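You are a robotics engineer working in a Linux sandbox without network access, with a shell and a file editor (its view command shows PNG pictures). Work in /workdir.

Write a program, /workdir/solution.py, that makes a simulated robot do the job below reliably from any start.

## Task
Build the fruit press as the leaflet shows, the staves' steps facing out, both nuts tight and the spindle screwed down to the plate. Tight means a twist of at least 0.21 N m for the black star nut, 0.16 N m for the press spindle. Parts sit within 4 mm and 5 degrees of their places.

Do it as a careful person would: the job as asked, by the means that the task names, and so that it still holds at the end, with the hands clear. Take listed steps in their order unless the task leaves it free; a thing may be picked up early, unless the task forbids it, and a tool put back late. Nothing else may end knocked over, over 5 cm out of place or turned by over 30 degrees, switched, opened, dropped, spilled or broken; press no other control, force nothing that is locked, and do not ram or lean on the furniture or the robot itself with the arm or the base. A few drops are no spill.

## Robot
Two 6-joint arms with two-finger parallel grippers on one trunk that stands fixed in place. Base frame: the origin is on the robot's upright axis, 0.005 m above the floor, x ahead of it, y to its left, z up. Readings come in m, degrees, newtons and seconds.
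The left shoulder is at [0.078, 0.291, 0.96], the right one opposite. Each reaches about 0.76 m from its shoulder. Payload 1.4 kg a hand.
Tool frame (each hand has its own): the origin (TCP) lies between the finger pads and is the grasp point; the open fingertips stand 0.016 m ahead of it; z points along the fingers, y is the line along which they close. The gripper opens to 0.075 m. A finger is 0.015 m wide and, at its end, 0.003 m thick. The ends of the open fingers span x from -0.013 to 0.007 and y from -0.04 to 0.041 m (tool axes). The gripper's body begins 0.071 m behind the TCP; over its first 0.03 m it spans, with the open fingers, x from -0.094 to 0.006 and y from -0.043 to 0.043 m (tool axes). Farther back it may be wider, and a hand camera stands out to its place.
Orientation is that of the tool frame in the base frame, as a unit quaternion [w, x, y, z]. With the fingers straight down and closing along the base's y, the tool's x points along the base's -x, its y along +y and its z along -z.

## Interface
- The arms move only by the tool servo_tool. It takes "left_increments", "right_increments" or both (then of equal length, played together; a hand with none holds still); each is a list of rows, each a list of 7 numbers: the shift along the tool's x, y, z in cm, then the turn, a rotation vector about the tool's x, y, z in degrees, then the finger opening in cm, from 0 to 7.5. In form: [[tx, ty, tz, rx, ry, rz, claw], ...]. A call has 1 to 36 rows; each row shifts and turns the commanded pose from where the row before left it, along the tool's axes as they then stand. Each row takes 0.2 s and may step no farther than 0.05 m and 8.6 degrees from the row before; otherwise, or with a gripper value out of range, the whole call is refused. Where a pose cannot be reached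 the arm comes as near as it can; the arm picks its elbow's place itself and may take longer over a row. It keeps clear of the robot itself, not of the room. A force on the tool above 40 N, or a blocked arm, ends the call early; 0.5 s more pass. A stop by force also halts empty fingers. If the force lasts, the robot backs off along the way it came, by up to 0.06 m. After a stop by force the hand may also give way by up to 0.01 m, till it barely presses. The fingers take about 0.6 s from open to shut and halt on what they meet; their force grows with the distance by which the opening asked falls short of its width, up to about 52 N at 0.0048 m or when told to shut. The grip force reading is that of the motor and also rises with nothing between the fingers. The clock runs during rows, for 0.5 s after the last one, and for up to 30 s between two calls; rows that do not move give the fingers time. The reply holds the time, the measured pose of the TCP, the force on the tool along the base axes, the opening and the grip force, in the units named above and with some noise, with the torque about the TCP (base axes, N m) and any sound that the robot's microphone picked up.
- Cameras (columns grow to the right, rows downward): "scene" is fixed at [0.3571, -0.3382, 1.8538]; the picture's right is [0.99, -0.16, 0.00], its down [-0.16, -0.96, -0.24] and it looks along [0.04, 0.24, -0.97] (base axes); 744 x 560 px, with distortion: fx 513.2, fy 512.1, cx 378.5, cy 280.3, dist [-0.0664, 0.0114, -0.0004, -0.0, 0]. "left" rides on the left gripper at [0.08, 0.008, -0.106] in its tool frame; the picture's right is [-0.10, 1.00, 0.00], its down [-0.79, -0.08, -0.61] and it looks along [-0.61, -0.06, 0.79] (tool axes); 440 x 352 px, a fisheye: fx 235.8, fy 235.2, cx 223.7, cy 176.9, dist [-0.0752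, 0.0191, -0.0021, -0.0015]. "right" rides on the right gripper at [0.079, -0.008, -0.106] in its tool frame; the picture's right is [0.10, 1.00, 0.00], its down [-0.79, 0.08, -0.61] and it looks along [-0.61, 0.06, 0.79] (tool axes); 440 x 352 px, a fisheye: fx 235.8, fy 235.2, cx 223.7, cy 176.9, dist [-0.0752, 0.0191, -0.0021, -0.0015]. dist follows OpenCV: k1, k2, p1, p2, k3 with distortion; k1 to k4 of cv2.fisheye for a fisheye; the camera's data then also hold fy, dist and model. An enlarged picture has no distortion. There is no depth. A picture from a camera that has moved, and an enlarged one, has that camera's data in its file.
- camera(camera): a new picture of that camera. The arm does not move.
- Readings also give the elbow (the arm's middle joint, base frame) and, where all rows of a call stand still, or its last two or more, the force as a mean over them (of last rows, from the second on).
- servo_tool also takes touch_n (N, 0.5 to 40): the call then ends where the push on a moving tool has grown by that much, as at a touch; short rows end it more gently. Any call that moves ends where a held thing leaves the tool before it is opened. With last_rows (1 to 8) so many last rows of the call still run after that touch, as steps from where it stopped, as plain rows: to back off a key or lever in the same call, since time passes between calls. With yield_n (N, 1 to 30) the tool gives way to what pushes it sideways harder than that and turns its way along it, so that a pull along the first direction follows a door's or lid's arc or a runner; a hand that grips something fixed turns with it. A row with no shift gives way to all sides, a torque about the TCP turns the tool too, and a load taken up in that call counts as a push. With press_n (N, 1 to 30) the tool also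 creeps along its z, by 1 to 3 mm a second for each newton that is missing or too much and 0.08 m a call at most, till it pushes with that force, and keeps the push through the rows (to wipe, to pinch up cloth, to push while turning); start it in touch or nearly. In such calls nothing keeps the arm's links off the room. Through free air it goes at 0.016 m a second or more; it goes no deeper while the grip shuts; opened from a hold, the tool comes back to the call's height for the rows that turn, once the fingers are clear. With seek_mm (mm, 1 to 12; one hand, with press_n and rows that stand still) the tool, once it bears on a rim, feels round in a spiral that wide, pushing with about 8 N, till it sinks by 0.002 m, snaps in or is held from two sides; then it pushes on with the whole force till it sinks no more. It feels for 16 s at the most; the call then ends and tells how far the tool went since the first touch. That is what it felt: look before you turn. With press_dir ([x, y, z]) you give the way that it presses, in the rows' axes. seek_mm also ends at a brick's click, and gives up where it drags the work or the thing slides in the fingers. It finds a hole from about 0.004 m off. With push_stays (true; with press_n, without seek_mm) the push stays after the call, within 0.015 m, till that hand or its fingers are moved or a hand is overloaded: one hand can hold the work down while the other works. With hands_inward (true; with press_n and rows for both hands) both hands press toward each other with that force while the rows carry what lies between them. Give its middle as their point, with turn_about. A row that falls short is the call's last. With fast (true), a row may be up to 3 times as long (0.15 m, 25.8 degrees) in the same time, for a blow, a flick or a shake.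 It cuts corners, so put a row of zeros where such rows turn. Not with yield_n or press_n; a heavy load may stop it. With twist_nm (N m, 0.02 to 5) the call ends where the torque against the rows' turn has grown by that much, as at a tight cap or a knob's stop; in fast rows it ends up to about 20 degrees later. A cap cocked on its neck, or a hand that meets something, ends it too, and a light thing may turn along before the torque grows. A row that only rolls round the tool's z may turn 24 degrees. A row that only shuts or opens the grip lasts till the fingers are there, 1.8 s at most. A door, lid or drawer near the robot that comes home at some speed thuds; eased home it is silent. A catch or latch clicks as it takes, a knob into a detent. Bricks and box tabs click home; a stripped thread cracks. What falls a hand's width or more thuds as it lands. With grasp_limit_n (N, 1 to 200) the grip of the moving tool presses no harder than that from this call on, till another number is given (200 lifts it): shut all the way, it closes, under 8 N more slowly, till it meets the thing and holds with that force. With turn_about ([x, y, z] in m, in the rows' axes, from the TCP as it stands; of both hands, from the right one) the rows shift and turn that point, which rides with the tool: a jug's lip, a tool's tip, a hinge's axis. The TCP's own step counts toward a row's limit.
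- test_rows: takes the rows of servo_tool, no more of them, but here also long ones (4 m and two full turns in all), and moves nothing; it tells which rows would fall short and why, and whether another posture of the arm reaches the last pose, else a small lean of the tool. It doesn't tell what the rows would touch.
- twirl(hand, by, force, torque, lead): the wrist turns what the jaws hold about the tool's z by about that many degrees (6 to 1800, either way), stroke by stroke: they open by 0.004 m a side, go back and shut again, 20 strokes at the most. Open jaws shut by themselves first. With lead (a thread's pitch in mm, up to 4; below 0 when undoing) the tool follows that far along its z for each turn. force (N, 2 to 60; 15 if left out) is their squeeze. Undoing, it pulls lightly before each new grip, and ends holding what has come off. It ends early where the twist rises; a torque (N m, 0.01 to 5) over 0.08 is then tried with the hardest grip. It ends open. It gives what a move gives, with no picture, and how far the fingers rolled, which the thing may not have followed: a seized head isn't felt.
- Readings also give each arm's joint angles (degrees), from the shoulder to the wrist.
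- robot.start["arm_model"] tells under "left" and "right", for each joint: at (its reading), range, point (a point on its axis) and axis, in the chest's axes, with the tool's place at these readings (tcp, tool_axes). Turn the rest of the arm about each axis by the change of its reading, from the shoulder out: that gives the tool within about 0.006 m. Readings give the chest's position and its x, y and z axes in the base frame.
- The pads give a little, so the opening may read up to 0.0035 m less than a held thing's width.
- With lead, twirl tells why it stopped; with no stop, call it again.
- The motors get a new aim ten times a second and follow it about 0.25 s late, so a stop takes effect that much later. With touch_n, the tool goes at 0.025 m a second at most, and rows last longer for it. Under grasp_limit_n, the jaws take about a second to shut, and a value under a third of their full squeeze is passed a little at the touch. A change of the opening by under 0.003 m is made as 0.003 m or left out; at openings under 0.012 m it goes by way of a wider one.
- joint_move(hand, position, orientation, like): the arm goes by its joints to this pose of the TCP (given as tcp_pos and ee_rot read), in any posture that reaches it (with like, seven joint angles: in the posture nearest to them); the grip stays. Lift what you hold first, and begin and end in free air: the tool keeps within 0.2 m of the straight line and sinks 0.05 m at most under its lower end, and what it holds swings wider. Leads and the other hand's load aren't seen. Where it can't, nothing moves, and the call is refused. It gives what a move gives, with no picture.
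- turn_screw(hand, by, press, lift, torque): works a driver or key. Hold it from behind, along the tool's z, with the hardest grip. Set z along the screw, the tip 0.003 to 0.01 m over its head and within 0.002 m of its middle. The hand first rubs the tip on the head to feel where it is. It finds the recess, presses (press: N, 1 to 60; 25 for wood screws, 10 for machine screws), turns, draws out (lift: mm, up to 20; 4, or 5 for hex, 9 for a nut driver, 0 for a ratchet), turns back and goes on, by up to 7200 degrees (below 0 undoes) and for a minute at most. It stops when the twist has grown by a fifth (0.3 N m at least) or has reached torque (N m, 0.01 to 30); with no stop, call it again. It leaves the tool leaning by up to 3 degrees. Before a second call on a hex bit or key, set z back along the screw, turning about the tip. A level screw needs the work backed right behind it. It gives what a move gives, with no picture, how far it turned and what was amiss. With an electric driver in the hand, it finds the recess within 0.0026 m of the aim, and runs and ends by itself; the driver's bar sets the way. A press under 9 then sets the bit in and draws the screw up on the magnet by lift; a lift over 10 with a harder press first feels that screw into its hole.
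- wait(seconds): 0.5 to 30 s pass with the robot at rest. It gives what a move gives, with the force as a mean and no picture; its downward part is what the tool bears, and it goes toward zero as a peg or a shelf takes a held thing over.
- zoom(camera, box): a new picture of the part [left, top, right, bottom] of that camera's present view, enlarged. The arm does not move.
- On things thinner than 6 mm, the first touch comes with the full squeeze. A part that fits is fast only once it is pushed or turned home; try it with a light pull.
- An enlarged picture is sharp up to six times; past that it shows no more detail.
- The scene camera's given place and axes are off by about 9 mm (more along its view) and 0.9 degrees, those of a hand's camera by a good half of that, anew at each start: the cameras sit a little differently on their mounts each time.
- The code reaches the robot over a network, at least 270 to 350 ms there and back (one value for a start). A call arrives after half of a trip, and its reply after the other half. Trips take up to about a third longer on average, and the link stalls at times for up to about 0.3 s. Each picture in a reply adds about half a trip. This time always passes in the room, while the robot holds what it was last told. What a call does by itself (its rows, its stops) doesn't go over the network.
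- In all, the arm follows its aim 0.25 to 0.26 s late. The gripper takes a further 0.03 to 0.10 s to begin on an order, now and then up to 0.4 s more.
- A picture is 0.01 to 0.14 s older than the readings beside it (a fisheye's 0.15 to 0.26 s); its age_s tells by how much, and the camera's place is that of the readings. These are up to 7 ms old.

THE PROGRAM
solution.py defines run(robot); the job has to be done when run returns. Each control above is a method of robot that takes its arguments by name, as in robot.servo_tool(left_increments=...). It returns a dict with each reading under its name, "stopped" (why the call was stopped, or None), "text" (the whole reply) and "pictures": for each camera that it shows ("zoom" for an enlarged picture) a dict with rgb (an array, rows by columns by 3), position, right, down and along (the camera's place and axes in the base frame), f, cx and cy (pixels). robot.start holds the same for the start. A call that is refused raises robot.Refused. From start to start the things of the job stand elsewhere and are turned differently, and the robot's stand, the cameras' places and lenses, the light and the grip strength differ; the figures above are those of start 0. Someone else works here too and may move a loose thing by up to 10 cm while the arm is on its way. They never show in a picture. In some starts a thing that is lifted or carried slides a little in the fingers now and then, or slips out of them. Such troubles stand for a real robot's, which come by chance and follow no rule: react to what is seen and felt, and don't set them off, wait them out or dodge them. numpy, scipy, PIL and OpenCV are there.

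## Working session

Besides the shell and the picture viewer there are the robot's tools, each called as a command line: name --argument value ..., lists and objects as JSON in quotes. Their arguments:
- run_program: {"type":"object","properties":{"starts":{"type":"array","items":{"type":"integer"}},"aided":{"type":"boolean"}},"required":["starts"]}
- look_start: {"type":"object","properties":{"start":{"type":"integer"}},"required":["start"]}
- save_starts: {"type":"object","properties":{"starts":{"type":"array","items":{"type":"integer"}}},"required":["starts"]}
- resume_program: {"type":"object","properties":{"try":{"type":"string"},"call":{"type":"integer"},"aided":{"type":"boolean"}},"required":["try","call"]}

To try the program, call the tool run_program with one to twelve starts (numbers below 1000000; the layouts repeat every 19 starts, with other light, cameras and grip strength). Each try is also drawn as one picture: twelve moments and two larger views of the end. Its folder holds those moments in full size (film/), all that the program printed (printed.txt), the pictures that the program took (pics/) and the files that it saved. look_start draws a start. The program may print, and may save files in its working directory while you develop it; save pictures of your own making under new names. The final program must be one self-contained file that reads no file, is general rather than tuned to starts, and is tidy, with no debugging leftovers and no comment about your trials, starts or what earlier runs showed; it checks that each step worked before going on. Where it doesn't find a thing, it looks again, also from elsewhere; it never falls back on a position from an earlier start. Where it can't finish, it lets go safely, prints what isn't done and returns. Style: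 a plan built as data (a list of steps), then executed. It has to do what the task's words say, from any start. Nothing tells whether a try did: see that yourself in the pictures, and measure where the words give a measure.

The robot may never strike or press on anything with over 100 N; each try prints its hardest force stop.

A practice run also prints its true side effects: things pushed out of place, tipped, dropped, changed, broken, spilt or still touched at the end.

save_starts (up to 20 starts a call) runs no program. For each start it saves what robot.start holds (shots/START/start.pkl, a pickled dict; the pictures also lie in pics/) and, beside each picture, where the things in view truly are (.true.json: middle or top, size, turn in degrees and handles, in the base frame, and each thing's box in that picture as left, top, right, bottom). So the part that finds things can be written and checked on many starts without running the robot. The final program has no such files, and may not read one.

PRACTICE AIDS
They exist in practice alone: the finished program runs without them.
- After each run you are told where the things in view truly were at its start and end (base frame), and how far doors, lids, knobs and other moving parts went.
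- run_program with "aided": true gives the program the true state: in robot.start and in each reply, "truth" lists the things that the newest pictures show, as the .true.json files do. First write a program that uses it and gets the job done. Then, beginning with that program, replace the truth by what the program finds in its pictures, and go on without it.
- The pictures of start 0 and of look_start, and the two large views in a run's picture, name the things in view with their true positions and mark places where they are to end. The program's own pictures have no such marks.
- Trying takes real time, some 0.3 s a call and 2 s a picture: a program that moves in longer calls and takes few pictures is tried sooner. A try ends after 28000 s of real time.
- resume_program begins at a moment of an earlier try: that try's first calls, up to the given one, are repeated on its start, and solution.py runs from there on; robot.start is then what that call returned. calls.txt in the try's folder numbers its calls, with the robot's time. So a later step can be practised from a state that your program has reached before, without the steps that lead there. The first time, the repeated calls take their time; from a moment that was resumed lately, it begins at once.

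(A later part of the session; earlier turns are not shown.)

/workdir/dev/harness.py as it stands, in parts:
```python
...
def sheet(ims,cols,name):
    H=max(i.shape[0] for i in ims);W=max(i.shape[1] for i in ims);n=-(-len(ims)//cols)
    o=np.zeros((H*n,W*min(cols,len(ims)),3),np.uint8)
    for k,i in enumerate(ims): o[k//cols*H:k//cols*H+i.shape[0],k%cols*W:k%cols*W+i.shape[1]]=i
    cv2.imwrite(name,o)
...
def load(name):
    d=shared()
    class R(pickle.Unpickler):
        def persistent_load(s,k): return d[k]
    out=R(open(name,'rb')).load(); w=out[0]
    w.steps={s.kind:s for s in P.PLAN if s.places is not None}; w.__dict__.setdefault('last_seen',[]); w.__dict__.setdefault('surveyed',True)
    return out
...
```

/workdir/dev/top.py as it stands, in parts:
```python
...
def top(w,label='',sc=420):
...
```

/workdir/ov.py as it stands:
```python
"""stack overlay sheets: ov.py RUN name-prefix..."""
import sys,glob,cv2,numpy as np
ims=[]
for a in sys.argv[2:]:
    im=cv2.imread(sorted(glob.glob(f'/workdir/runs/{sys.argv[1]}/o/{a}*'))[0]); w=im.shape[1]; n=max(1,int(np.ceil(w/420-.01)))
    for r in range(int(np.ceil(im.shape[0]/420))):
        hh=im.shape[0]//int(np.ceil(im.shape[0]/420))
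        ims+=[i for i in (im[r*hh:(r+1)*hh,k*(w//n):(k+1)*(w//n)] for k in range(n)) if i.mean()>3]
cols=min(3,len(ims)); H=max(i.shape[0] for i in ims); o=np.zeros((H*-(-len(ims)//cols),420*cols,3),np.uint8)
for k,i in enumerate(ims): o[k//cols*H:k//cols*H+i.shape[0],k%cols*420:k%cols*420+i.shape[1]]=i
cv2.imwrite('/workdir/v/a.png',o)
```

```bash
cd /workdir && grep -E "^145[2-7] " runs/034_start53/raw.txt | sed 's/left_[a-z_ ]*: [^\\]*\\n//g; s/chest.*//; s/right_//g' | cut -c1-900; ./lr 034_start53 1678 1690; grep -E "^(1679|168[0-9]|1690) " runs/034_start53/raw.txt | grep -o "^[0-9]* [a-z_]*\|left_joint angles[^\\]*\|left_width[^\\]*\|left_contact_force[^\\]*" | paste -sd' ' | sed 's/ \(16[0-9][0-9] \)/\n\1/g'; ./lr 034_start53 1780 1832 settle; python ov.py 034_start53 1617 1789
```

```text
1452 joint_move {'hand': 'right', 'position': [0.7186152551166032, -0.20964449636925475, 0.9560080438370132], 'orientation': [0.5233073451876807, -0.23381274903695878, 0.8094248030544806, 0.12772043321496046], 'like': [2.7476774959573342, 51.51405007232173, 0.0, 57.81671803199852, 8.111654124655157, 65.59364572756822, -14.506877185753394]} 'time_s: 2316.0\ntcp_pos: [0.7185, -0.2095, 0.9561]\nee_rot: [0.523, -0.234, 0.809, 0.128]\ncontact_force: [0.2, 0.0, 0.1]\ntorque: [0.01, 0.03, 0.01]\nwidth: 0.044\ngrasp_force: 0.0\njoint angles: [2.8, 51.5, 0.0, 57.8, 8.1, 65.6, -14.5]\nelbow: [0.2859, -0.2892, 1.1239]\n
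1453 servo_tool {'increments': [[0.0, 0.0, 0.0, -0.0, 0.0, 0.0, 0.0], [0.0, 0.0, 0.0, -0.0, 0.0, 0.0, 0.0]], 'grasp_limit_n': np.float64(52.34657039711191)} "time_s: 2317.4\ntcp_pos: [0.7189, -0.2102, 0.9561]\nee_rot: [0.524, -0.234, 0.809, 0.126]\ncontact_force: [0.4, 1.0, 0.0]\nmean force: [0.51, 0.65, 0.19]\ntorque: [0.0, 0.16, -0.07]\nwidth: 0.0268\ngrasp_force: 53.2\njoint angles: [2.8, 51.5, 0.0, 57.8, 8.1, 65.8, -14.6]\nelbow: [0.2859, -0.2892, 1.1239]\nright joints allow a turn about the tool's z of: [130.0, -100.0]\n
1454 servo_tool {'increments': [[-2.863, -0.41, -0.968, 6.465, -3.094, 1.417, 0.0], [0.036, 0.027, -0.04, 2.468, 0.134, 1.232, 0.0], [0.035, 0.025, -0.039, 2.469, 0.132, 1.227, 0.0], [0.074, 0.161, -0.021, 0.615, 0.189, 0.337, 0.0], [0.029, 0.081, -0.011, 0.555, 0.083, 0.289, 0.0], [0.037, 0.145, -0.003, -0.864, 0.06, -0.396, 0.0], [0.0, 0.0, 0.0, -0.0, 0.0, 0.0, 0.0], [2.729, -0.057, 0.866, -1.369, 3.162, -0.031, 0.0]]} "time_s: 2319.8\ntcp_pos: [0.7188, -0.21, 0.9559]\nee_rot: [0.533, -0.154, 0.829, 0.075]\ncontact_force: [3.2, 0.5, 0.3]\ntorque: [0.02, -0.06, -0.05]\nwidth: 0.0268\ngrasp_force: 53.3\njoint angles: [5.3, 48.8, 0.0, 63.1, 3.6, 78.0, -8.2]\nelbow: [0.278, -0.2799, 1.1341]\nright joints allow a turn about the tool's z of: [120.0, -110.0]\n
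1455 servo_tool {'increments': [[-2.752, -0.31, -1.057, 5.998, -3.202, 2.443, 0.0], [0.037, 0.021, -0.038, 2.468, 0.13, 1.217, 0.0], [0.037, 0.02, -0.036, 2.468, 0.131, 1.212, 0.0], [0.81, 0.181, 0.322, 0.604, 0.854, 0.291, 0.0], [2.104, 0.147, 0.663, 0.505, 3.046, 0.147, 0.0], [-0.005, 0.141, 0.003, -0.859, -0.022, -0.405, 0.0], [0.0, -0.0, 0.0, 0.0, 0.0, 0.0, 0.0], [-0.145, -0.24, -0.038, -0.924, -0.36, -0.684, 0.0]]} "time_s: 2322.3\ntcp_pos: [0.7187, -0.21, 0.9556]\nee_rot: [0.536, -0.073, 0.841, 0.023]\ncontact_force: [1.1, 0.6, 1.2]\ntorque: [-0.01, -0.07, -0.04]\nwidth: 0.0268\ngrasp_force: 53.0\njoint angles: [8.1, 48.2, 0.0, 64.4, 2.5, 90.6, -2.2]\nelbow: [0.2748, -0.2698, 1.1361]\nright joints allow a turn about the tool's z of: [120.0, -110.0]\n
1456 servo_tool {'increments': [[1.53, -0.092, 0.617, 5.731, 2.385, 2.747, 0.0], [0.038, 0.014, -0.04, 2.495, 0.129, 1.141, 0.0], [0.038, 0.012, -0.041, 2.495, 0.128, 1.136, 0.0], [-0.01, 0.151, -0.011, 0.635, 0.021, 0.3, 0.0], [-0.011, 0.077, -0.007, 0.566, 0.002, 0.269, 0.0], [-0.047, 0.146, 0.01, -0.863, -0.103, -0.377, 0.0], [0.0, 0.0, 0.0, -0.0, 0.0, -0.0, 0.0], [-1.463, -0.283, -0.597, -1.087, -1.935, -0.182, 0.0]]} "time_s: 2324.1\ntcp_pos: [0.7183, -0.2101, 0.9562]\nee_rot: [0.537, -0.004, 0.843, -0.021]\ncontact_force: [1.0, 1.6, 1.0]\ntorque: [0.0, 0.17, -0.11]\nwidth: 0.0272\ngrasp_force: 52.4\njoint angles: [10.4, 48.8, 0.0, 63.1, 3.6, 101.2, 2.8]\nelbow: [0.275, -0.261, 1.1342]\nright joints allow a turn about the tool's z of: [110.0, -120.0]\n
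1457 joint_move {'hand': 'right', 'position': [0.7183431571944869, -0.21008605017945317, 0.9562121954251636], 'orientation': [0.5369365403502206, -0.0037818399381581652, 0.8433511774712144, -0.021062781899226644], 'like': [10.381253439776296, 48.78922678606957, 0.0, 63.11645900242372, 3.606862130971, 101.19654213359121, 2.7910625724785416]} 'time_s: 2325.1\ntcp_pos: [0.7183, -0.2102, 0.9563]\nee_rot: [0.537, -0.003, 0.843, -0.021]\ncontact_force: [0.0, -0.5, 0.3]\ntorque: [-0.1, -0.13, -0.09]\nwidth: 0.0272\ngrasp_force: 53.2\njoint angles: [10.4, 48.8, 0.0, 63.1, 3.6, 101.3, 2.8]\nelbow: [0.2752, -0.26, 1.134]\n
1678 stroke 4 89.85 5.27 5.22 [0.03 -0.07 -0.01] 27.2
1680 settle [20.53 12.27 12.86 -2.77 -3.91 -1.18] 10.37
1681 settle [20.24 11.94 12.12 -4.15 -4.26 -0.6 ] 10.09
1682 settle [20.09 11.88 12.07 -4.2 -4.13 -0.54] 10.04
1683 settle [19.94 11.89 12.1 -4.31 -4.08 -0.48] 10.01
1684 settle [19.98 11.88 12.14 -4.2 -3.93 -0.55] 10.02
1685 settle [19.82 11.89 12.64 -4.05 -3.51 -0.75] 10.12
1686 settle [19.72 11.93 12.45 -4.63 -3.39 -0.5 ] 10.07
1687 settle [19.69 11.99 12.65 -4.52 -3.14 -0.63] 10.11
1688 settle [19.57 12.15 12.62 -4.56 -3.18 -0.51] 10.11
1690 Setback with the second nut tight: the fingers did not close properly on the nut
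1690 TROUBLE the second nut tight the fingers did not close properly on the nut ['run:83', 'tighten:93']
1679 servo_tool left_contact_force: [9.7, -2.1, 0.8] left_width: 0.0432 left_joint angles: [14.8, 68.2, 0.0, 41.0, -3.2, 32.2, -8.8]
1680 servo_tool left_contact_force: [-9.2, -0.3, 1.5] left_width: 0.0436 left_joint angles: [39.7, 66.8, 0.0, 43.2, 0.3, 146.3, 13.4]
1681 servo_tool left_contact_force: [-5.7, -3.3, 0.3] left_width: 0.0436 left_joint angles: [39.6, 66.8, 0.0, 43.4, -0.2, 146.0, 11.6]
1682 servo_tool left_contact_force: [-2.1, -5.8, 2.1] left_width: 0.0436 left_joint angles: [39.6, 66.7, 0.0, 43.7, -0.7, 145.9, 11.3]
1683 servo_tool left_contact_force: [-2.9, -5.6, 2.7] left_width: 0.0436 left_joint angles: [39.6, 66.7, 0.0, 43.8, -1.0, 145.9, 11.1]
1684 servo_tool left_contact_force: [-2.6, -6.7, 2.5] left_width: 0.0436 left_joint angles: [39.6, 66.6, 0.0, 44.0, -1.3, 146.0, 11.1]
1685 servo_tool left_contact_force: [-7.6, -3.2, 1.1] left_width: 0.0436 left_joint angles: [39.7, 66.7, 0.0, 44.4, -2.3, 146.2, 10.9]
1686 servo_tool left_contact_force: [-5.3, -3.6, 1.9] left_width: 0.0436 left_joint angles: [39.7, 66.6, 0.0, 44.9, -3.3, 146.1, 9.9]
1687 servo_tool left_contact_force: [-9.2, -0.6, 1.4] left_width: 0.0436 left_joint angles: [39.7, 66.6, 0.0, 45.1, -3.9, 146.3, 9.8]
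1688 servo_tool left_contact_force: [-8.6, 0.1, 1.5] left_width: 0.0436 left_joint angles: [39.7, 66.6, 0.0, 45.1, -3.9, 146.2, 9.7]
1689 joint_move left_contact_force: [-5.9, 3.6, 0.2] left_width: 0.044 left_joint angles: [39.9, 66.5, 0.0, 45.4, -4.0, 146.6, 9.5]
1690 servo_tool left_contact_force: [-5.2, 3.5, -0.1] left_width: 0.0 left_joint angles: [40.0, 66.5, 0.0, 45.4, -4.0, 146.6, 9.5]
1784 stroke 9 89.76 2.01 2.04 [0.05 0.23 -0.13] 27.2
1789 Setback with the second nut tight: the nut is not where it should be |3x 3 (0.02, 381) (0.03, 140)
1789 TROUBLE the second nut tight the nut is not where it should be ['run:83', 'tighten:113', 'look:198']
1807 suspect rack 0.42 570.45 [-4.65 1.23 0. ] |7x 1 (0.7, 225)
1811 checked rack False False None |4x 2 (0.36, 546)
1811 suspect steel hoop 0.69 281.25 [-1.53 5.89 0. ]
1815 checked steel hoop True False [-0.35 5.9 0.14 -0.02 -0.12 -0.3 ] |1x 2 (0.69, 359) (0.72, 395)
1815 CHECKPOINT step15 real 4999 cpu 169 MB 404
1815 plan steel hoop 0.0 [(0), (1)] right 12 lean 48 2
1822 truth steel hoop [0. 0.4 -1.9] yaw 0.7 tilt 0.1 0 true z 135 |1x 2 (0.65, 270)
1829 gripped steel hoop 12 8.6 9.6 0.00 |1x 1 (0.6, 177)
1832 truth steel hoop [-0.5 0. -1.9] yaw -0.6 tilt 3.1 3 true z 147 |1x 2 (0.7, 400)
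1832 in hand [0.22 0.05 0.38 0.77 0.64 -0. ]
1832 Setback with the second nut tight: the right arm finds no free way
1832 TROUBLE the second nut tight the right arm finds no free way ['run:83', 'insert:283', 'fetch:166', 'come:181', 'move:58']
```

View /workdir/v/a.png

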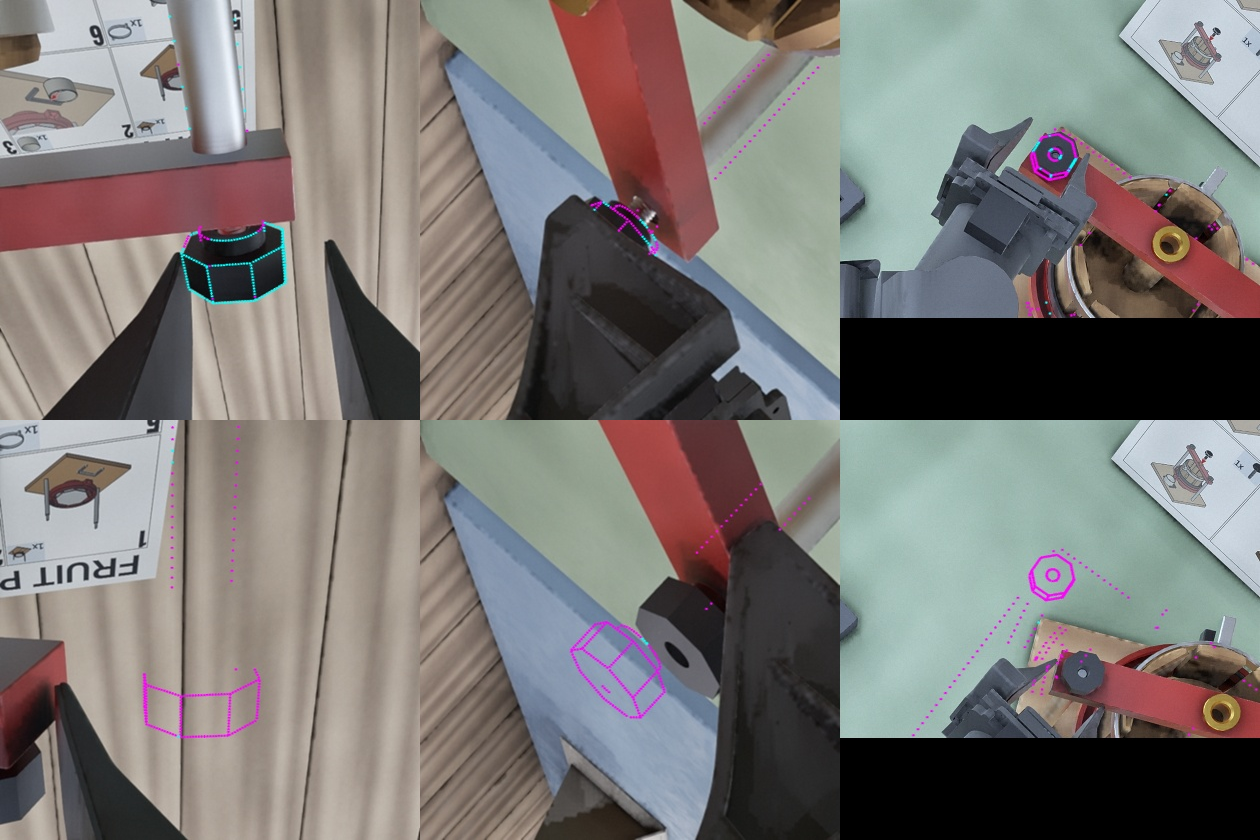

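```bash
cd /workdir && cat src/d_kin.py | sed -n 3,83p; sed -n 3,94p src/e_arm.py; for d in runs/031_* runs/033_* runs/034_*; do echo -n "${d#runs/}: "; grep " swing " $d/log.txt | awk '{printf "%s %s %d %d | ",$4,substr($5,1,1),$6,$8-$7}' | cut -c1-120; echo; done | grep "|"
```

```text
# ---------------------------------------------------------------- kinematics, in the frame of an arm's shoulder

SHOULDER = {"left": np.array([0.06, 0.3, 0.957]), "right": np.array([0.06, -0.3, 0.957])}
READING_ROOT = {hand: pose([*place[:2], 0.96]) for hand, place in SHOULDER.items()}
MIRROR = {"left": np.array([-1, 1, 1, 1, -1, -1]), "right": np.ones(6)}
READING_ZERO = np.array([0, 0, 0, 0, 90, 0]) * DEG
JOINT_RANGE = np.array([[-140, -85, 20, -89, -89, -119], [140, 115, 172, 89, 89, 119]]) * DEG
OFFSET, UPPER, FORE, FORE_BEND, WRIST = 0.02, 0.264, 0.25225, 13.76 * DEG, 0.074
TCP = np.array([0.044, 0, 0.1663])
JOINT_AXES = (2, 1, 1, 1, 0, 2)
JOINT_PLACES = np.array([0 * Z, OFFSET * X, UPPER * Z, FORE * rot(-FORE_BEND * Y)[:, 2], WRIST * Z, 0 * Z])


def links(q):
    """The poses of the six links and of the tool."""
    T, out = np.eye(4), []
    for axis, place, angle in zip(JOINT_AXES, JOINT_PLACES, np.moveaxis(q, -1, 0)):
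        T = T @ poses(place, axis_turn(axis, angle))
        out.append(T)
    return np.array(out + [T @ pose(TCP)])


def forward(q):
    return links(q)[-1]


def jacobian(chain, point):
    """How a point that rides on the tool shifts and turns with each joint."""
    axes = chain[range(6), :3, JOINT_AXES]
    return np.c_[np.cross(axes, point - chain[:6, :3, 3]), axes].T


def inverse(T):
    """Joint angles for tool poses; a pose out of reach gives an elbow at the end of its range."""
    R = T[..., :3, :3]
    centre = T[..., :3, 3] - R @ TCP
    yaw = bearing(centre)
    R = axis_turn(2, -yaw) @ R
    total = np.arctan2(R[..., 0, 2], R[..., 2, 2]) % (2 * np.pi)
    swing = -np.arcsin(np.clip(R[..., 1, 2], -1, 1))
    roll = np.arctan2(R[..., 1, 0], R[..., 1, 1])
    out = norm(centre[..., :2], axis=-1) - OFFSET - WRIST * np.sin(total)
    up = centre[..., 2] - WRIST * np.cos(total)
    bend = np.arccos(np.clip((out ** 2 + up ** 2 - UPPER ** 2 - FORE ** 2) / (2 * UPPER * FORE), -1, np.cos(JOINT_RANGE[0, 2] - FORE_BEND)))
    shoulder = np.arctan2(out, up) - np.arctan2(FORE * np.sin(bend), UPPER + FORE * np.cos(bend))
    elbow = bend + FORE_BEND
    return np.stack([yaw, shoulder, elbow, total - shoulder - elbow, swing, roll], -1)


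def in_range(q):
    return ((q > JOINT_RANGE[0] + DEG) & (q < JOINT_RANGE[1] - DEG)).all()


def awkwardness(q):
    """A cost that grows toward the joints' ends, and is infinite where too little room is left to steer."""
    room = np.minimum(q - JOINT_RANGE[0], JOINT_RANGE[1] - q) / DEG
    cost = (np.maximum(1 - room / [30, 30, 30, 20, 45, 25], 0) ** 2 * [1, 1, 4, 1, 3, 1]).sum(-1)
    return np.where((room > [3, 3, 4, 4, 10, 4]).all(-1), cost, np.inf)


def weight_torque(q):
    chain = links(q)
    masses = ((1, 1.3, JOINT_PLACES[2] / 2), (2, 1.0, JOINT_PLACES[3] / 2), (3, 0.45, JOINT_PLACES[4] / 2),
              (5, 1.15, (0.007, 0, 0.066)))
    return sum(-9.81 * mass * jacobian(chain, apply(chain[k], at))[2] * (np.arange(6) <= k) for k, mass, at in masses)


def read_pose(reading, hand):
    w, x, y, z = reading[hand + "_ee_rot"]
    return pose(reading[hand + "_tcp_pos"], Rotation.from_quat([x, y, z, w]).as_matrix())


def read_joints(reading, hand):
    """The motors' angles, sharpened with the finer readings of the tool's and the elbow's places."""
    q = (np.delete(reading[hand + "_joint angles"], 2) * DEG - READING_ZERO) * MIRROR[hand]
    chain, T = READING_ROOT[hand] @ links(q), read_pose(reading, hand)
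    tool, elbow = chain[6, :3, 3], chain[2, :3, 3]
    J = np.vstack([jacobian(chain, tool), jacobian(chain, elbow)[:3] * (np.arange(6) < 2), np.eye(6)])
    miss = np.r_[T[:3, 3] - tool, rotvec(T[:3, :3] @ chain[6, :3, :3].T), reading[hand + "_elbow"] - elbow, np.zeros(6)]
    weight = 1 / np.repeat([0.1, 0.9, 0.3, 0.6, 0.6], 3)
    return q + np.linalg.lstsq(J * weight[:, None], miss * weight, rcond=None)[0]
# ---------------------------------------------------------------- an arm with soft, sticky joints

STIFFNESS = np.array([80, 80, 80, 10, 10, 10])
TRAIL = np.array([0.3, 0.3, 0.3, 0.75, 0.75, 0.75])
FRICTION = np.array([0.55, 1.5, 0.95, 1.25, 1.3, 0.85]) * DEG
JERK = np.array([0.12, 0.3, 0.35, 0.14, 0.12, 0.12]) * DEG
SAG = np.array([0, 0.035, 0.035, 0.22, 0.2, 0]) * DEG
JOINT_SETS = np.array(list(itertools.product((0, 1), repeat=6))[1:])
WIDE_OPEN = 0.075


class Trouble(Exception):
    """A step did not work out."""


class Stopped(Trouble):
    """The robot ended a move early."""


class Mistaken(Trouble):
    """A part is another way round than was planned for."""


class Hopeless(Trouble):
    """There is no way to do a step as things now lie."""


class Blocked(Trouble):
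    """There is no free way to a posture."""


def finger_mesh(side):
    return Mesh([loft([[(x0, side * a, z), (x1, side * a, z), (x1, side * b, z), (x0, side * b, z)]
                       for z, x0, x1, a, b in FINGER], BLACK)])


def arm_balls():
    """Balls that cover an arm with some room to spare: link, finger side, x, y, z and radius."""
    balls = []
    for z in (14.8, 10, 4, -3, -11, -20, -31, -43, -55):
        x0, x1, inner, outer = (np.interp(-z, -FINGER[:, 0], FINGER[:, k]) for k in range(1, 5))
        r = (outer - inner) / 2
        for x, side in grid(np.linspace(x0 + r, x1 - r, int((x1 - x0) / (5 + 1.5 * r)) + 1), (-1, 1)):
            balls.append((6, side, x, side * (inner + r), z, r + max(-z, 0) / 20))
    balls += [(6, 0, x, y, -78, 21) for x, y in grid((-80, -56, -32, -9), (-30, -10, 10, 30))]
    balls += [(6, 0, -44, 0, z, 39) for z in (-110, -145, -180)]
    balls += [(6, 0, x, 0, -115, 16) for x in (10, 35, 60)] + [(6, 0, 88, y, -115, 26) for y in (-7, 7)]
    balls += [(3, 0, 0, 0, 0, 52), (3, 0, -55, 0, 74, 50), (3, 0, -45, 0, 30, 45)]
    balls += [(2, 0, -60, 0, z, 55) for z in range(50, 251, 50)] + [(2, 0, -15, 0, 0, 70)]
    balls += [(1, 0, 0, 0, z, 45) for z in (170, 220)]
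    balls = np.array(balls)
    return balls[:, 0].astype(int), balls[:, 1], balls[:, 2:5] * MM, balls[:, 5] * MM


BALL_LINK, BALL_SIDE, BALL_PLACE, BALL_RADIUS = arm_balls()
FINGER_MESHES = [finger_mesh(side) for side in (-1, 1)]
GRIPPER_MESH = Mesh([box(-95, 8, -50, 50, -92, -59, UNKNOWN), column([(33, -200), (33, -92)], UNKNOWN, 10, (-44, 0)),
                     box(-15, 105, -20, 20, -132, -109, UNKNOWN)])
LINK_MESHES = [Mesh([solid]) for solid in (
    column([(52, -65), (52, 45)], UNKNOWN, 10), box(-38, 38, -48, 48, -35, 300, UNKNOWN),
    box(-100, -15, -42, 42, -30, 280, UNKNOWN), box(-90, 38, -40, 40, -38, 108, UNKNOWN))] + [None, None]


class Arm:
    """Where an arm truly is, as far as the cameras have shown, and how to bring it somewhere in spite of friction."""

    def __init__(self, robot, hand, belief):
        self.robot, self.hand, self.belief = robot, hand, belief
        self.root = link = Frame(pose(SHOULDER[hand], -0.8 * DEG * Y))
        belief.loosen(link, (9, 9, 4), (0.3, 0.4, 0.3))
        self.links = []
        for axis, doubt, mesh in zip(JOINT_AXES, (0.7, 0.4, 0.4, 2.5, 1.8, 2.2), LINK_MESHES):
            link = Frame(pose(), Frame(pose(), link), mesh)
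            belief.loosen(link, 0, doubt * np.eye(3)[axis])
            self.links.append(link)
        self.flange = Frame(pose(TCP), link)
        self.tool = Frame(pose(), self.flange, GRIPPER_MESH)
        self.fingers = [Frame(pose(), self.tool, mesh) for mesh in FINGER_MESHES]
        self.bodies = [*self.links[:4], self.tool, *self.fingers]
        mount = inv(read_pose(robot.start, hand)) @ camera_pose(robot.start["pictures"][hand])
        self.eye = Eye(robot, hand, Frame(mount, self.tool))
        belief.loosen(self.flange, 1, 0.3).loosen(self.eye.frame, 5, 0.5)
        self.q = self.aim = read_joints(robot.start, hand)
        self.opening = self.width = min(robot.start[hand + "_width"], WIDE_OPEN)
        self.lag, self.kick = np.array([FRICTION, FRICTION]), np.zeros((2, 6))
        self.held = None
        self.note(robot.start)

    def give(self):
        torque = STIFFNESS * (self.aim - self.q) - weight_torque(self.q)
        return -0.17 * DEG * np.tanh(torque / 0.3) - SAG * torque

031_start0: 1.316 r 54 90 | 1.328 l 60 90 | 1.379 r 66 90 | 
031_start14: 1.437 l 72 90 | 1.318 r 60 90 | 1.456 r 72 90 | 
031_start15: 0.904 r 42 135 | 2.5 l 66 45 | 1.316 r 48 90 | 
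031_start3: 1.316 r 42 90 | 1.411 r 60 90 | 1.316 r 54 90 | 
033_start14: 1.319 r 60 90 | 1.442 l 72 90 | 1.462 r 72 90 | 1.442 r 72 90 | 1.44 r 72 90 | 1.317 r 60 90 | 1.318 r 60 90 | 1.436 l 7
033_start9: 1.316 r 48 90 | 1.374 l 66 90 | 1.395 r 66 90 | 1.328 r 60 90 | 1.327 r 60 90 | 1.316 r 48 90 | 1.316 r 48 90 | 1.345 l 
034_start21: 1.458 l 72 90 | 1.361 r 66 90 | 1.495 r 78 90 | 
034_start31: 0.927 r 42 135 | 1.316 r 36 90 | 1.316 r 36 90 | 
034_start50: 1.125 r 54 135 | 1.316 r 42 90 | 1.316 r 42 90 | 
034_start53: 2.5 r 66 45 | 2.5 r 66 45 | 1.876 l 84 90 | 1.927 l 84 90 | 2.142 l 84 90 | 
034_start54: 1.384 r 66 90 | 2.544 r 84 45 | 2.545 r 84 45 | 2.545 r 84 45 | 2.545 r 84 45 | 2.545 r 84 45 | 2.545 r 84 45 | 2.545 r 
034_start57: 1.59 l 78 90 | 1.353 r 66 90 | 1.514 r 78 90 | 
034_start63: 0.925 r 42 135 | 1.316 r 42 90 | 1.228 r 54 135 | 
034_start64: 1.328 r 60 90 | 1.316 l 48 90 | 1.357 l 66 90 | 
034_start7: 1.316 r 42 90 | 0.893 r 36 135 | 1.133 r 48 135 | 
```

```bash
cd /workdir && cat > dev/swingstat.py <<'EOF'
import glob,re,sys,numpy as np
np.set_printoptions(precision=1,suppress=True)
for d in sorted(sum([glob.glob(f'/workdir/runs/{r}_*') for r in sys.argv[1:]],[])):
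    cur=None; G=[]; flag=False
    for l in open(d+'/log.txt'):
        if ' swing ' in l: cur=[l.split()[3:6],[]]; G.append(cur); flag=False
        elif ' stroke ' in l: flag=True
        elif 'CHECKPOINT' in l: flag=False
        elif ' settle ' in l and flag: flag=False; cur[1].append([float(x) for x in re.findall(r'settle \[(.*?)\]',l)[0].split()][:3])
    for h,m in G:
        if len(m)>3: m=np.array(m); print(d[-11:],*h,len(m),'z mean/max',m[:,2].mean().round(1),m[:,2].max().round(1),'xy max',np.hypot(*m[:,:2].T).max().round(1))
EOF
python dev/swingstat.py 031 034; grep -E "^1680 " runs/034_start53/raw.txt | cut -c1-1500; ./lr 034_start54 1540 1672 settle
```

```text
/031_start0 1.316 right 54.0 24 z mean/max -2.2 0.5 xy max 2.6
/031_start0 1.328 left 60.0 23 z mean/max -0.7 1.5 xy max 3.3
/031_start0 1.379 right 66.0 15 z mean/max -1.6 0.5 xy max 3.6
031_start14 1.437 left 72.0 23 z mean/max -4.2 -1.7 xy max 3.5
031_start14 1.318 right 60.0 23 z mean/max 0.8 3.8 xy max 6.1
031_start14 1.456 right 72.0 16 z mean/max 0.2 3.2 xy max 5.8
031_start15 0.904 right 42.0 15 z mean/max 1.2 3.2 xy max 2.5
031_start15 2.5 left 66.0 47 z mean/max -2.2 7.6 xy max 2.8
031_start15 1.316 right 48.0 15 z mean/max 1.1 3.4 xy max 2.3
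/031_start3 1.316 right 42.0 24 z mean/max -1.5 3.9 xy max 4.5
/031_start3 1.411 right 60.0 24 z mean/max -0.4 3.0 xy max 3.5
/031_start3 1.316 right 54.0 16 z mean/max -0.9 2.9 xy max 3.0
034_start21 1.458 left 72.0 23 z mean/max -2.4 1.0 xy max 4.0
034_start21 1.361 right 66.0 24 z mean/max -1.7 -0.2 xy max 3.7
034_start21 1.495 right 78.0 15 z mean/max -0.3 2.0 xy max 4.7
034_start31 0.927 right 42.0 16 z mean/max 0.4 2.8 xy max 3.3
034_start31 1.316 right 36.0 23 z mean/max 1.2 3.2 xy max 3.5
034_start31 1.316 right 36.0 15 z mean/max -1.7 -0.2 xy max 4.0
034_start50 1.125 right 54.0 16 z mean/max -0.2 2.6 xy max 3.3
034_start50 1.316 right 42.0 23 z mean/max -0.5 1.0 xy max 3.8
034_start50 1.316 right 42.0 15 z mean/max 8.7 12.0 xy max 2.5
034_start53 2.5 right 66.0 46 z mean/max -0.7 2.1 xy max 3.4
034_start53 1.927 left 84.0 5 z mean/max 1.7 12.9 xy max 23.9
034_start53 2.142 left 84.0 9 z mean/max -1.3 0.9 xy max 4.6
034_start54 1.384 right 66.0 23 z mean/max -2.1 2.6 xy max 4.5
034_start57 1.59 left 78.0 24 z mean/max -3.2 -1.5 xy max 5.0
034_start57 1.353 right 66.0 24 z mean/max -3.4 -0.4 xy max 6.5
034_start57 1.514 right 78.0 15 z mean/max -1.9 -0.5 xy max 2.9
034_start63 0.925 right 42.0 15 z mean/max -0.5 0.2 xy max 2.8
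034_start63 1.316 right 42.0 23 z mean/max -4.4 -2.1 xy max 3.5
034_start63 1.228 right 54.0 10 z mean/max 0.8 3.6 xy max 4.3
034_start64 1.328 right 60.0 24 z mean/max -0.5 4.8 xy max 4.7
034_start64 1.316 left 48.0 23 z mean/max -2.0 3.2 xy max 3.7
034_start64 1.357 left 66.0 15 z mean/max -2.5 -0.4 xy max 4.0
/034_start7 1.316 right 42.0 23 z mean/max -0.2 1.9 xy max 4.9
/034_start7 0.893 right 36.0 16 z mean/max 3.3 5.1 xy max 3.4
/034_start7 1.133 right 48.0 10 z mean/max -1.6 1.0 xy max 3.8
1680 servo_tool {'left_increments': [[-1.487, 0.187, 0.145, -5.73, -1.984, 0.99, 4.37], [0.13, -0.043, -0.026, -3.209, 0.044, -0.677, 4.37], [-0.136, 0.257, 0.026, -4.58, -0.509, -0.389, 4.37], [-0.164, 0.207, -0.119, -4.568, -0.708, -0.479, 4.37], [0.244, -0.041, -0.107, -6.491, 0.089, -1.124, 4.37], [0.196, -0.032, -0.106, -6.491, -0.017, -1.008, 4.37], [0.171, -0.027, -0.105, -6.484, -0.064, -0.94, 4.37], [0.154, -0.026, -0.104, -6.471, -0.089, -0.886, 4.37], [0.141, -0.027, -0.103, -6.455, -0.104, -0.837, 4.37], [2.99, 0.117, 0.599, -6.734, 3.204, -0.165, 4.37], [0.101, -0.035, -0.123, -6.435, -0.165, -0.633, 4.37], [0.082, -0.027, -0.134, -6.416, -0.188, -0.594, 4.37], [0.067, -0.012, -0.144, -6.401, -0.203, -0.551, 4.37], [0.06, 0.015, -0.156, -6.393, -0.205, -0.487, 4.37], [0.071, 0.067, -0.173, -6.398, -0.179, -0.363, 4.37], [-0.179, -0.594, 0.017, -0.408, -0.209, -0.608, 4.37], [-0.114, -0.24, 0.002, -0.805, -0.196, -0.396, 4.37], [-0.073, -0.12, -0.001, -0.722, -0.141, -0.269, 4.37], [-0.195, -0.295, 0.027, 1.15, -0.275, -0.399, 4.37], [-0.0, 0.0, 0.0, -0.0, -0.0, -0.0, 4.37], [-1.363, 0.237, 0.089, 0.733, -0.613, -0.388, 4.37]]} "time_s: 2729.1\nleft_tcp_pos: [0.6547, -0.0206, 0.9352]\nleft_ee_rot: [0.624, -0.098, 0.766, 0.122]\nleft_contact_force: [-9.2, -0.3, 1.5]\nleft_torque: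 [0.06, 0.08, -0.1]\nleft_width: 0.0436\nleft_grasp_force: 0.0\nleft_joint angles: [39.7, 66.8, 0.0, 43.2, 0.3, 146.3, 13.4]\nleft_elbow: [0.2619, 0.1322, 1.0639]\nright_tcp_pos: [0.5737, -
1545 ways round [41] |1x 2 (0.82, 191)
1545 truth nut [0.4 0.4 -2. ] yaw -0.4 tilt 0.0 0 true z 0
1550 gripped nut 15 27.7 26.7 0.00 |1x 1 (0.0, 0)
1553 truth nut [-0.1 0.6 -0.6] yaw -0.4 tilt 2.4 0 true z 40 |1x 2 (0.74, 188)
1553 in hand [1.39 0.06 -0.5 -0.12 -3.03 0.16]
1557 watch inf [((1.21), (16))] 0.30 0.02
1566 seen [-14.14 -4.77 11.5 1.75 -0.16 5.61] 0.85 |17x 3 (0.46, 202) (0.61, 301)
1566 truth nut [-12.2 -8.4 -14.5] yaw 5.4 tilt 1.8 4 true z 219
1569 ways round [4]
1569 Setback with the second nut on its thread: the nut has slid in the fingers
1569 TROUBLE the second nut on its thread the nut has slid in the fingers ['run:83', 'start_thread:49', 'line_up:206']
1586 ways round [41] |3x 2 (0.67, 200)
1586 truth nut [-4.9 -1.5 -1.9] yaw 1.2 tilt 0.0 0 true z 0
1597 CHECKPOINT step15 real 3839 cpu 156 MB 315 |1x 1 (0.74, 191)
1597 plan nut 1.46 [(0), (9)] right 15 lean 66 7
1604 ways round [72] |1x 2 (0.79, 283)
1604 truth nut [-0.4 -0.2 -2. ] yaw 0.3 tilt 0.0 0 true z 0
1609 gripped nut 15 27.7 26.8 0.00 |1x 1 (0.0, 0)
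1612 truth nut [0.1 0.6 -1.4] yaw 0.2 tilt 0.3 0 true z 37 |1x 2 (0.73, 239)
1612 in hand [0.27 0.06 -0.28 0.13 -0.06 -0.07]
1616 watch inf [((1.31), (9))] 0.29 -0.00
1619 seen [-0.57 -4.67 41.31 0.02 -1.12 -0.08] 0.49 |1x 3 (0.76, 226) (0.72, 174)
1619 truth nut [-0.7 0.5 -1.6] yaw -0.3 tilt 1.1 1 true z 236
1622 ways round [77]
1634 seen [-0.21 -0.25 9. -0.07 0.5 0.18] 0.4 |1x 3 (0.75, 227) (0.69, 233)
1634 truth nut [-0.7 -0.1 -1. ] yaw -0.0 tilt 0.5 1 true z 204
1645 seen [-0.49 -0.54 14.33 -0.1 -0.06 0.02] 0.37 |1x 3 (0.74, 239) (0.69, 236)
1645 truth nut [0.1 0.5 -1.6] yaw -0.2 tilt 0.1 0 true z 210
1646 dipped [-0.96 -0.31 9.67 -0.05 0.4 -0.01]
1647 dipped [-0.13 0.24 7.45 -0.01 0.54 0.06]
1650 seen [0.13 0.13 7.65 0.41 -0.27 0.07] 0.38 |1x 3 (0.75, 217) (0.68, 251)
1650 truth nut [-0.6 0.2 -1.3] yaw -0.1 tilt 0.5 0 true z 203
1654 seen [0.22 0.18 7.74 0.44 -0.61 -14.4 ] 0.46 |1x 3 (0.7, 191) (0.67, 218)
1654 truth nut [-0.6 0.3 -1.2] yaw 0.4 tilt 0.8 0 true z 203
1654 started [0.25 0.02 0. 0. inf inf inf inf inf inf inf inf inf] [14.68 52.17 54.07 9.79 -12.8 -8.24] [0.22 0.18 7.74 0.44 -0.61 -14.4 ]
1659 seen [0.16 -0.32 7.7 0.09 -0.15 -14.03] 0.42 |1x 3 (0.73, 208) (0.67, 215)
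1659 truth nut [-0.4 -0.1 -1.3] yaw 0.8 tilt 0.2 0 true z 203
1667 CHECKPOINT step16 real 4021 cpu 159 MB 315 |1x 1 (0.72, 89)
1667 swing 2.54 right 84.0 295.0 340.0
1670 Setback with the second nut tight: the right arm finds no free way
1670 TROUBLE the second nut tight the right arm finds no free way ['run:83', 'tighten:85', 'come:181', 'move:58']
```

```bash
cd /workdir && ./lr 034_start26 500 630 "settle\|base shift" | cut -c1-140 | awk '/ drag /{n++; if(n>5) next} {print}' | head -60; grep "base shift" runs/034_start26/log.txt | head -23 | cut -c1-80 | sed 's/  */ /g' | cut -d' ' -f5- | paste -sd'|'; python ov.py 034_start26 0569
```

```text
501 truth stave [0. 1.9 -1.4] yaw -1.1 tilt 90.2 90 true z 41 |1x 2 (0.81, 352)
501 in hand [1.88 -0.06 -0.27 -0.98 -1.7 0.09]
505 watch 2.72 [((2.00), (8))] 0.38 0.52
508 seen [-2.13 0.52 42.72 -0.1 0.01 -0.89] 0.43 |1x 3 (0.74, 439) (0.7, 516)
508 truth stave [-0.2 0.7 -1.8] yaw -0.5 tilt 0.1 0 true z 104
511 ways round [97, 50]
520 seen [-0.42 -0.8 19.73 -0.61 -0.17 -0.36] 0.36 |1x 3 (0.73, 457) (0.7, 566)
520 truth stave [-0.5 0.3 -1.8] yaw -0.9 tilt 0.6 1 true z 81
521 dipped [1.02 0.06 12.03 -0.34 -0.69 -0.42]
522 dipped [0.73 0.79 5.87 -0.11 -0.88 -0.67]
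523 pushed 0 [0.1 0.07 0.27 -0.22 -0.22 -0.09]
526 seen [-0.18 0.03 -0.06 -0.02 -0.14 -0.11] 0.53 |1x 3 (0.72, 293) (0.69, 550)
526 truth stave [0.2 0.6 -1.6] yaw -0.7 tilt 0.1 0 true z 62
531 seen [-0.19 0.07 0.1 0.19 0.08 -0.23] 0.52 |1x 3 (0.74, 331) (0.68, 547)
531 truth stave [-0.7 -0.3 -1.4] yaw -0.8 tilt 0.2 0 true z 62
541 CHECKPOINT step7 real 1321 cpu 156 MB 349 |1x 1 (0.79, 220)
541 drag left True 16.13 12.18 [-30.64 25.71 0. ] -20 84 75 8 32 [-20.33 95.01 31.98 -31.44 22.44 78.73]
541 drag left True 17.52 12.72 [-56.38 -20.52 0. ] 0 84 -75 40 32 [-11.74 92.46 37.11 -34.31 10.72 -72.59]
541 plan plate 6.47 [(0), (229), (355)] right 7 lean 18 6
541 plan plate 6.47 [(0), (229), (355)] right 7 lean 18 6
549 truth plate [-1.5 1.4 -2. ] yaw -5.4 tilt 0.0 0 true z 0 |1x 2 (0.85, 444)
555 gripped plate 7 26.0 24.8 0.00 |1x 1 (0.85, 225)
558 truth plate [-1.2 1.4 -2.2] yaw -5.6 tilt 0.1 0 true z 38 |1x 2 (0.84, 416)
558 in hand [0.88 0.1 0.3 0.21 -0.05 -0.04]
569 Setback with stave 7 in its pocket, step outward: the plate is not where it was expected |4x 2 (0.02, 354)
569 TROUBLE stave 7 in its pocket, step outward the plate is not where it was expected ['run:83', 'insert_stave:293', 'insert:283', 'fetch:1
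598 searched [0.35 -0.39 0.77] 2 [] |1x 1 (0.81, 220)
598 CHECKPOINT search real 1853 cpu 533 MB 349
598 CHECKPOINT step7 real 1853 cpu 533 MB 349
598 drag left True 16.15 12.18 [-30.64 25.71 0. ] -20 84 75 8 32 [-20.22 95.38 31.98 -31.31 22.59 78.73]
598 drag left True 17.53 12.72 [-56.38 -20.52 0. ] 0 84 -75 40 32 [-11.63 92.82 37.11 -34.19 10.88 -72.58]
598 plan plate 6.47 [(0), (229), (355)] right 7 lean 18 6
598 plan plate 6.47 [(0), (229), (355)] right 7 lean 18 6
603 truth plate [-4.1 0.5 -1.9] yaw -0.3 tilt 0.0 0 true z 0 |1x 2 (0.85, 443)
611 gripped plate 7 26.0 24.8 0.00 |1x 1 (0.86, 227)
614 truth plate [-3.6 1.1 -0.8] yaw -0.3 tilt 0.9 1 true z 34 |1x 2 (0.86, 443)
614 in hand [-0.91 -0. 0.03 -0.19 -0.14 0.08]
625 Setback with stave 7 in its pocket, step outward: the plate is not where it was expected |4x 2 (0.02, 349)
625 TROUBLE stave 7 in its pocket, step outward the plate is not where it was expected ['run:83', 'insert_stave:293', 'insert:283', 'fetch:1
[0. 0. 0.] 102.804 0|[-21.88 35.85 -0. ] 118.022 2|[-32.82 26.2 -0. ] 116.991 2|[-39.81 13.4 -0. ] 115.004 2|[-41.99 -1.03 -0. ] 119.004 3|[-39.1 -15.32 -0. ] 119.004 3|[-54.71 43.67 -0. ] 169.2 3|[-66.34 22.33 -0. ] 117.804 2|[-69.98 -1.71 -0. ] 121.804 3|[-65.17 -25.54 -0. ] 121.804 3|[-78.15 62.39 -0. ] 130.698 4|[-94.78 31.9 -0. ] 128.804 4|[-99.97 -2.44 -0. ] 128.804 4|[-93.11 -36.49 -0. ] 128.804 4|[0. 0. 0.] 102.849 0|[-21.92 35.83 -0. ] 118.074 2|[-32.85 26.17 -0. ] 117.67 2|[-39.82 13.36 -0. ] 115.007 2|[-41.99 -1.07 -0. ] 119.007 3|[-39.09 -15.36 -0. ] 119.007 3|[-54.75 43.62 -0. ] 169.2 3|[-66.37 22.26 -0. ] 117.807 2|[-69.98 -1.78 -0. ] 121.807 3
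```

View /workdir/runs/034_start26/film.png

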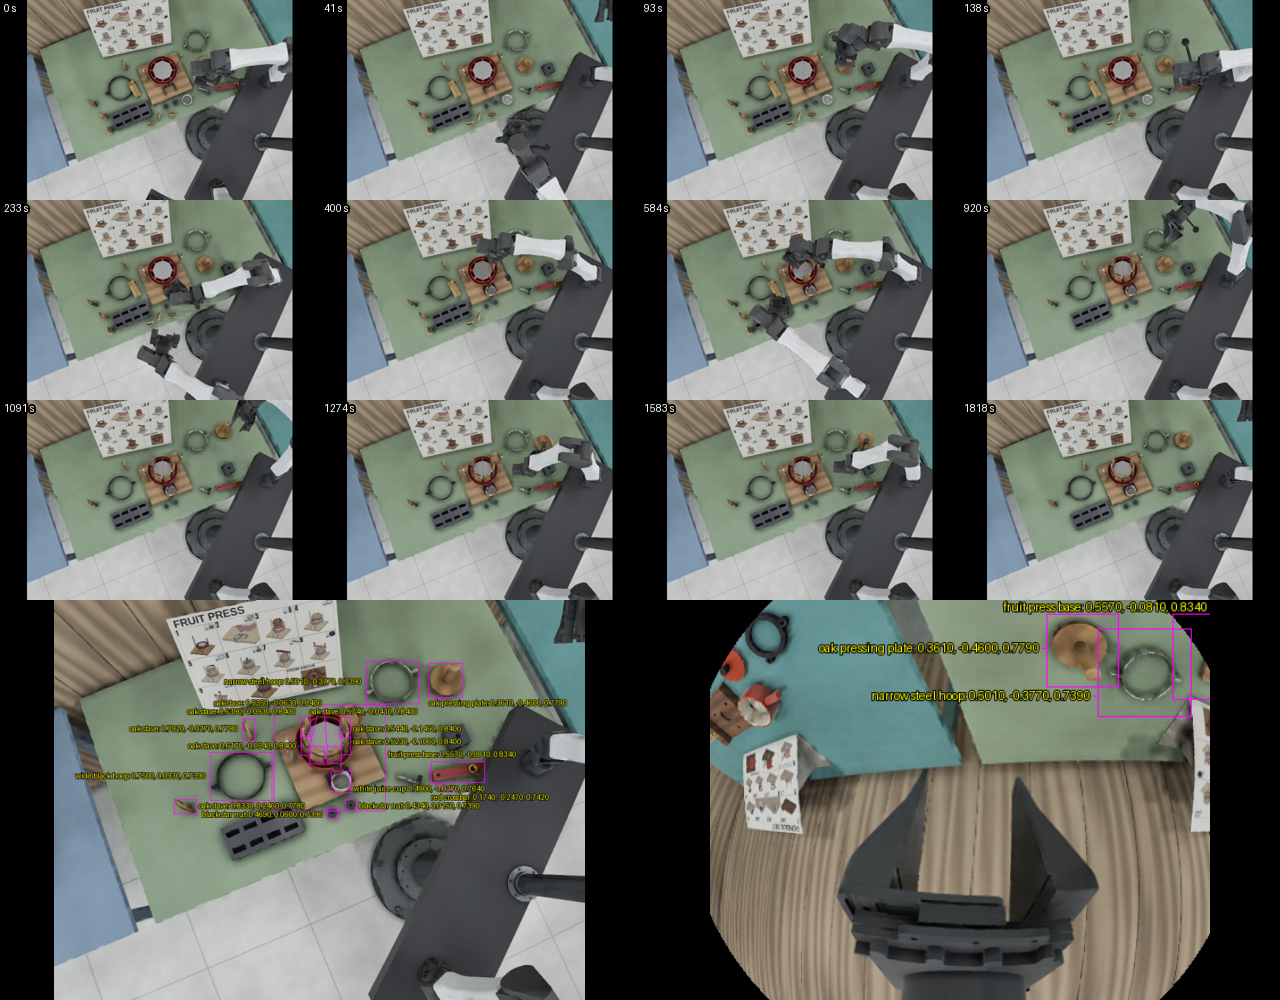

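```bash
cd /workdir && cat dev/off.py dev/top.py; cat > dev/t.py <<'EOF'
from off import *
from top import top
import glob
ims=[]
for s in (25,44,26):
    f=sorted(glob.glob(f'/workdir/runs/034_start{s}/ck/*'))
    for g in ([x for x in f if 'step0' in x][0],f[-1]):
        w,_,_=H.load(g); ims.append(top(w,f'{s}',420))
H.sheet(ims[::2]+ims[1::2],3,'/workdir/v/a.png')
EOF
cd dev && python t.py; for s in 57 21 25 44 63 26 64 31 50 53 54; do cp $(ls /workdir/runs/034_start$s/ck/*step0.pkl | head -1) sv/w$s.pkl; done; du -sh /workdir/runs; df -h /workdir | tail -1
```

```text
"""an ideal world for trying plans without the simulator"""
import sys;sys.path.append('/workdir/dev')
import harness as H, pickle, json, numpy as np, time
P=H.build(); globals().update({k:v for k,v in P.__dict__.items() if not k.startswith('__')})
def truth(s):
    T={}
    for c in ('scene','left','right'):
        for t in json.load(open(f'/workdir/shots/{s}/pics/000_{c}.true.json'))['things']: T[(t['name'],tuple(t['centre']))]=t
    return list(T.values())
class R0:
    Refused=KeyError
    def __init__(s,n): s.start=pickle.load(open(f'/workdir/shots/{n}/start.pkl','rb'))
def world(s):
    w=World(R0(s),PLAN);b=[t for t in truth(s) if 'base' in t['name']][0]
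    w.level.local=yawed(b['yaw']*DEG,[*b['centre'][:2],b['foot_top_z'][0]])@pose([0,.03,0]);w.base=Thing(BASE,w.level.T,w.level)
    w.table=Thing(BENCH,pose([.66,0,w.level.T[2,3]]),w.level);w.things+=[w.base,w.table];return w
from off import *
import cv2
COL={UNKNOWN:(200,200,200),TABLE:(190,220,190),WOOD:(60,130,190),RED:(40,40,200),BLACK:(0,0,0),STEEL:(160,130,130),WHITE:(255,255,255),BRASS:(0,200,220),GREY:(110,100,100)}
def top(w,label='',sc=420):
    im=np.full((int(1.3*sc),int(1.0*sc),3),235,np.uint8); px=lambda p:np.round(np.c_[p[:,0]*sc,(0.6-p[:,1])*sc]*16).astype(np.int32)
    tri=[]
    for t in w.things:
        p=apply(t.T,t.mesh.points)
        tri+=[(p[f,2].mean()-(t.kind is TRUNK)*.17*1-(t.kind is BENCH),p[f],m) for f,m in zip(t.mesh.faces,t.mesh.material)]
    for z,p,m in sorted(tri,key=lambda a:a[0]): cv2.fillConvexPoly(im,px(p),COL[m],cv2.LINE_AA,4)
    for a in w.arms:
        for r in (.01,.66,.75): cv2.circle(im,tuple(int(v) for v in px(a.root.T[None,:3,3])[0]),int(r*sc*16),(255,120,0),1,cv2.LINE_AA,4)
    cv2.putText(im,str(label),(5,20),0,.7,(0,0,255),2); return im
if __name__=='__main__':
    H.sheet([top(H.load(f'/workdir/dev/sv/w{s}.pkl')[0],s) for s in sys.argv[1:]],4,'/workdir/v/a.png')
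15G	/workdir/runs
/dev/vda        252G   17G   65G  21% /
```

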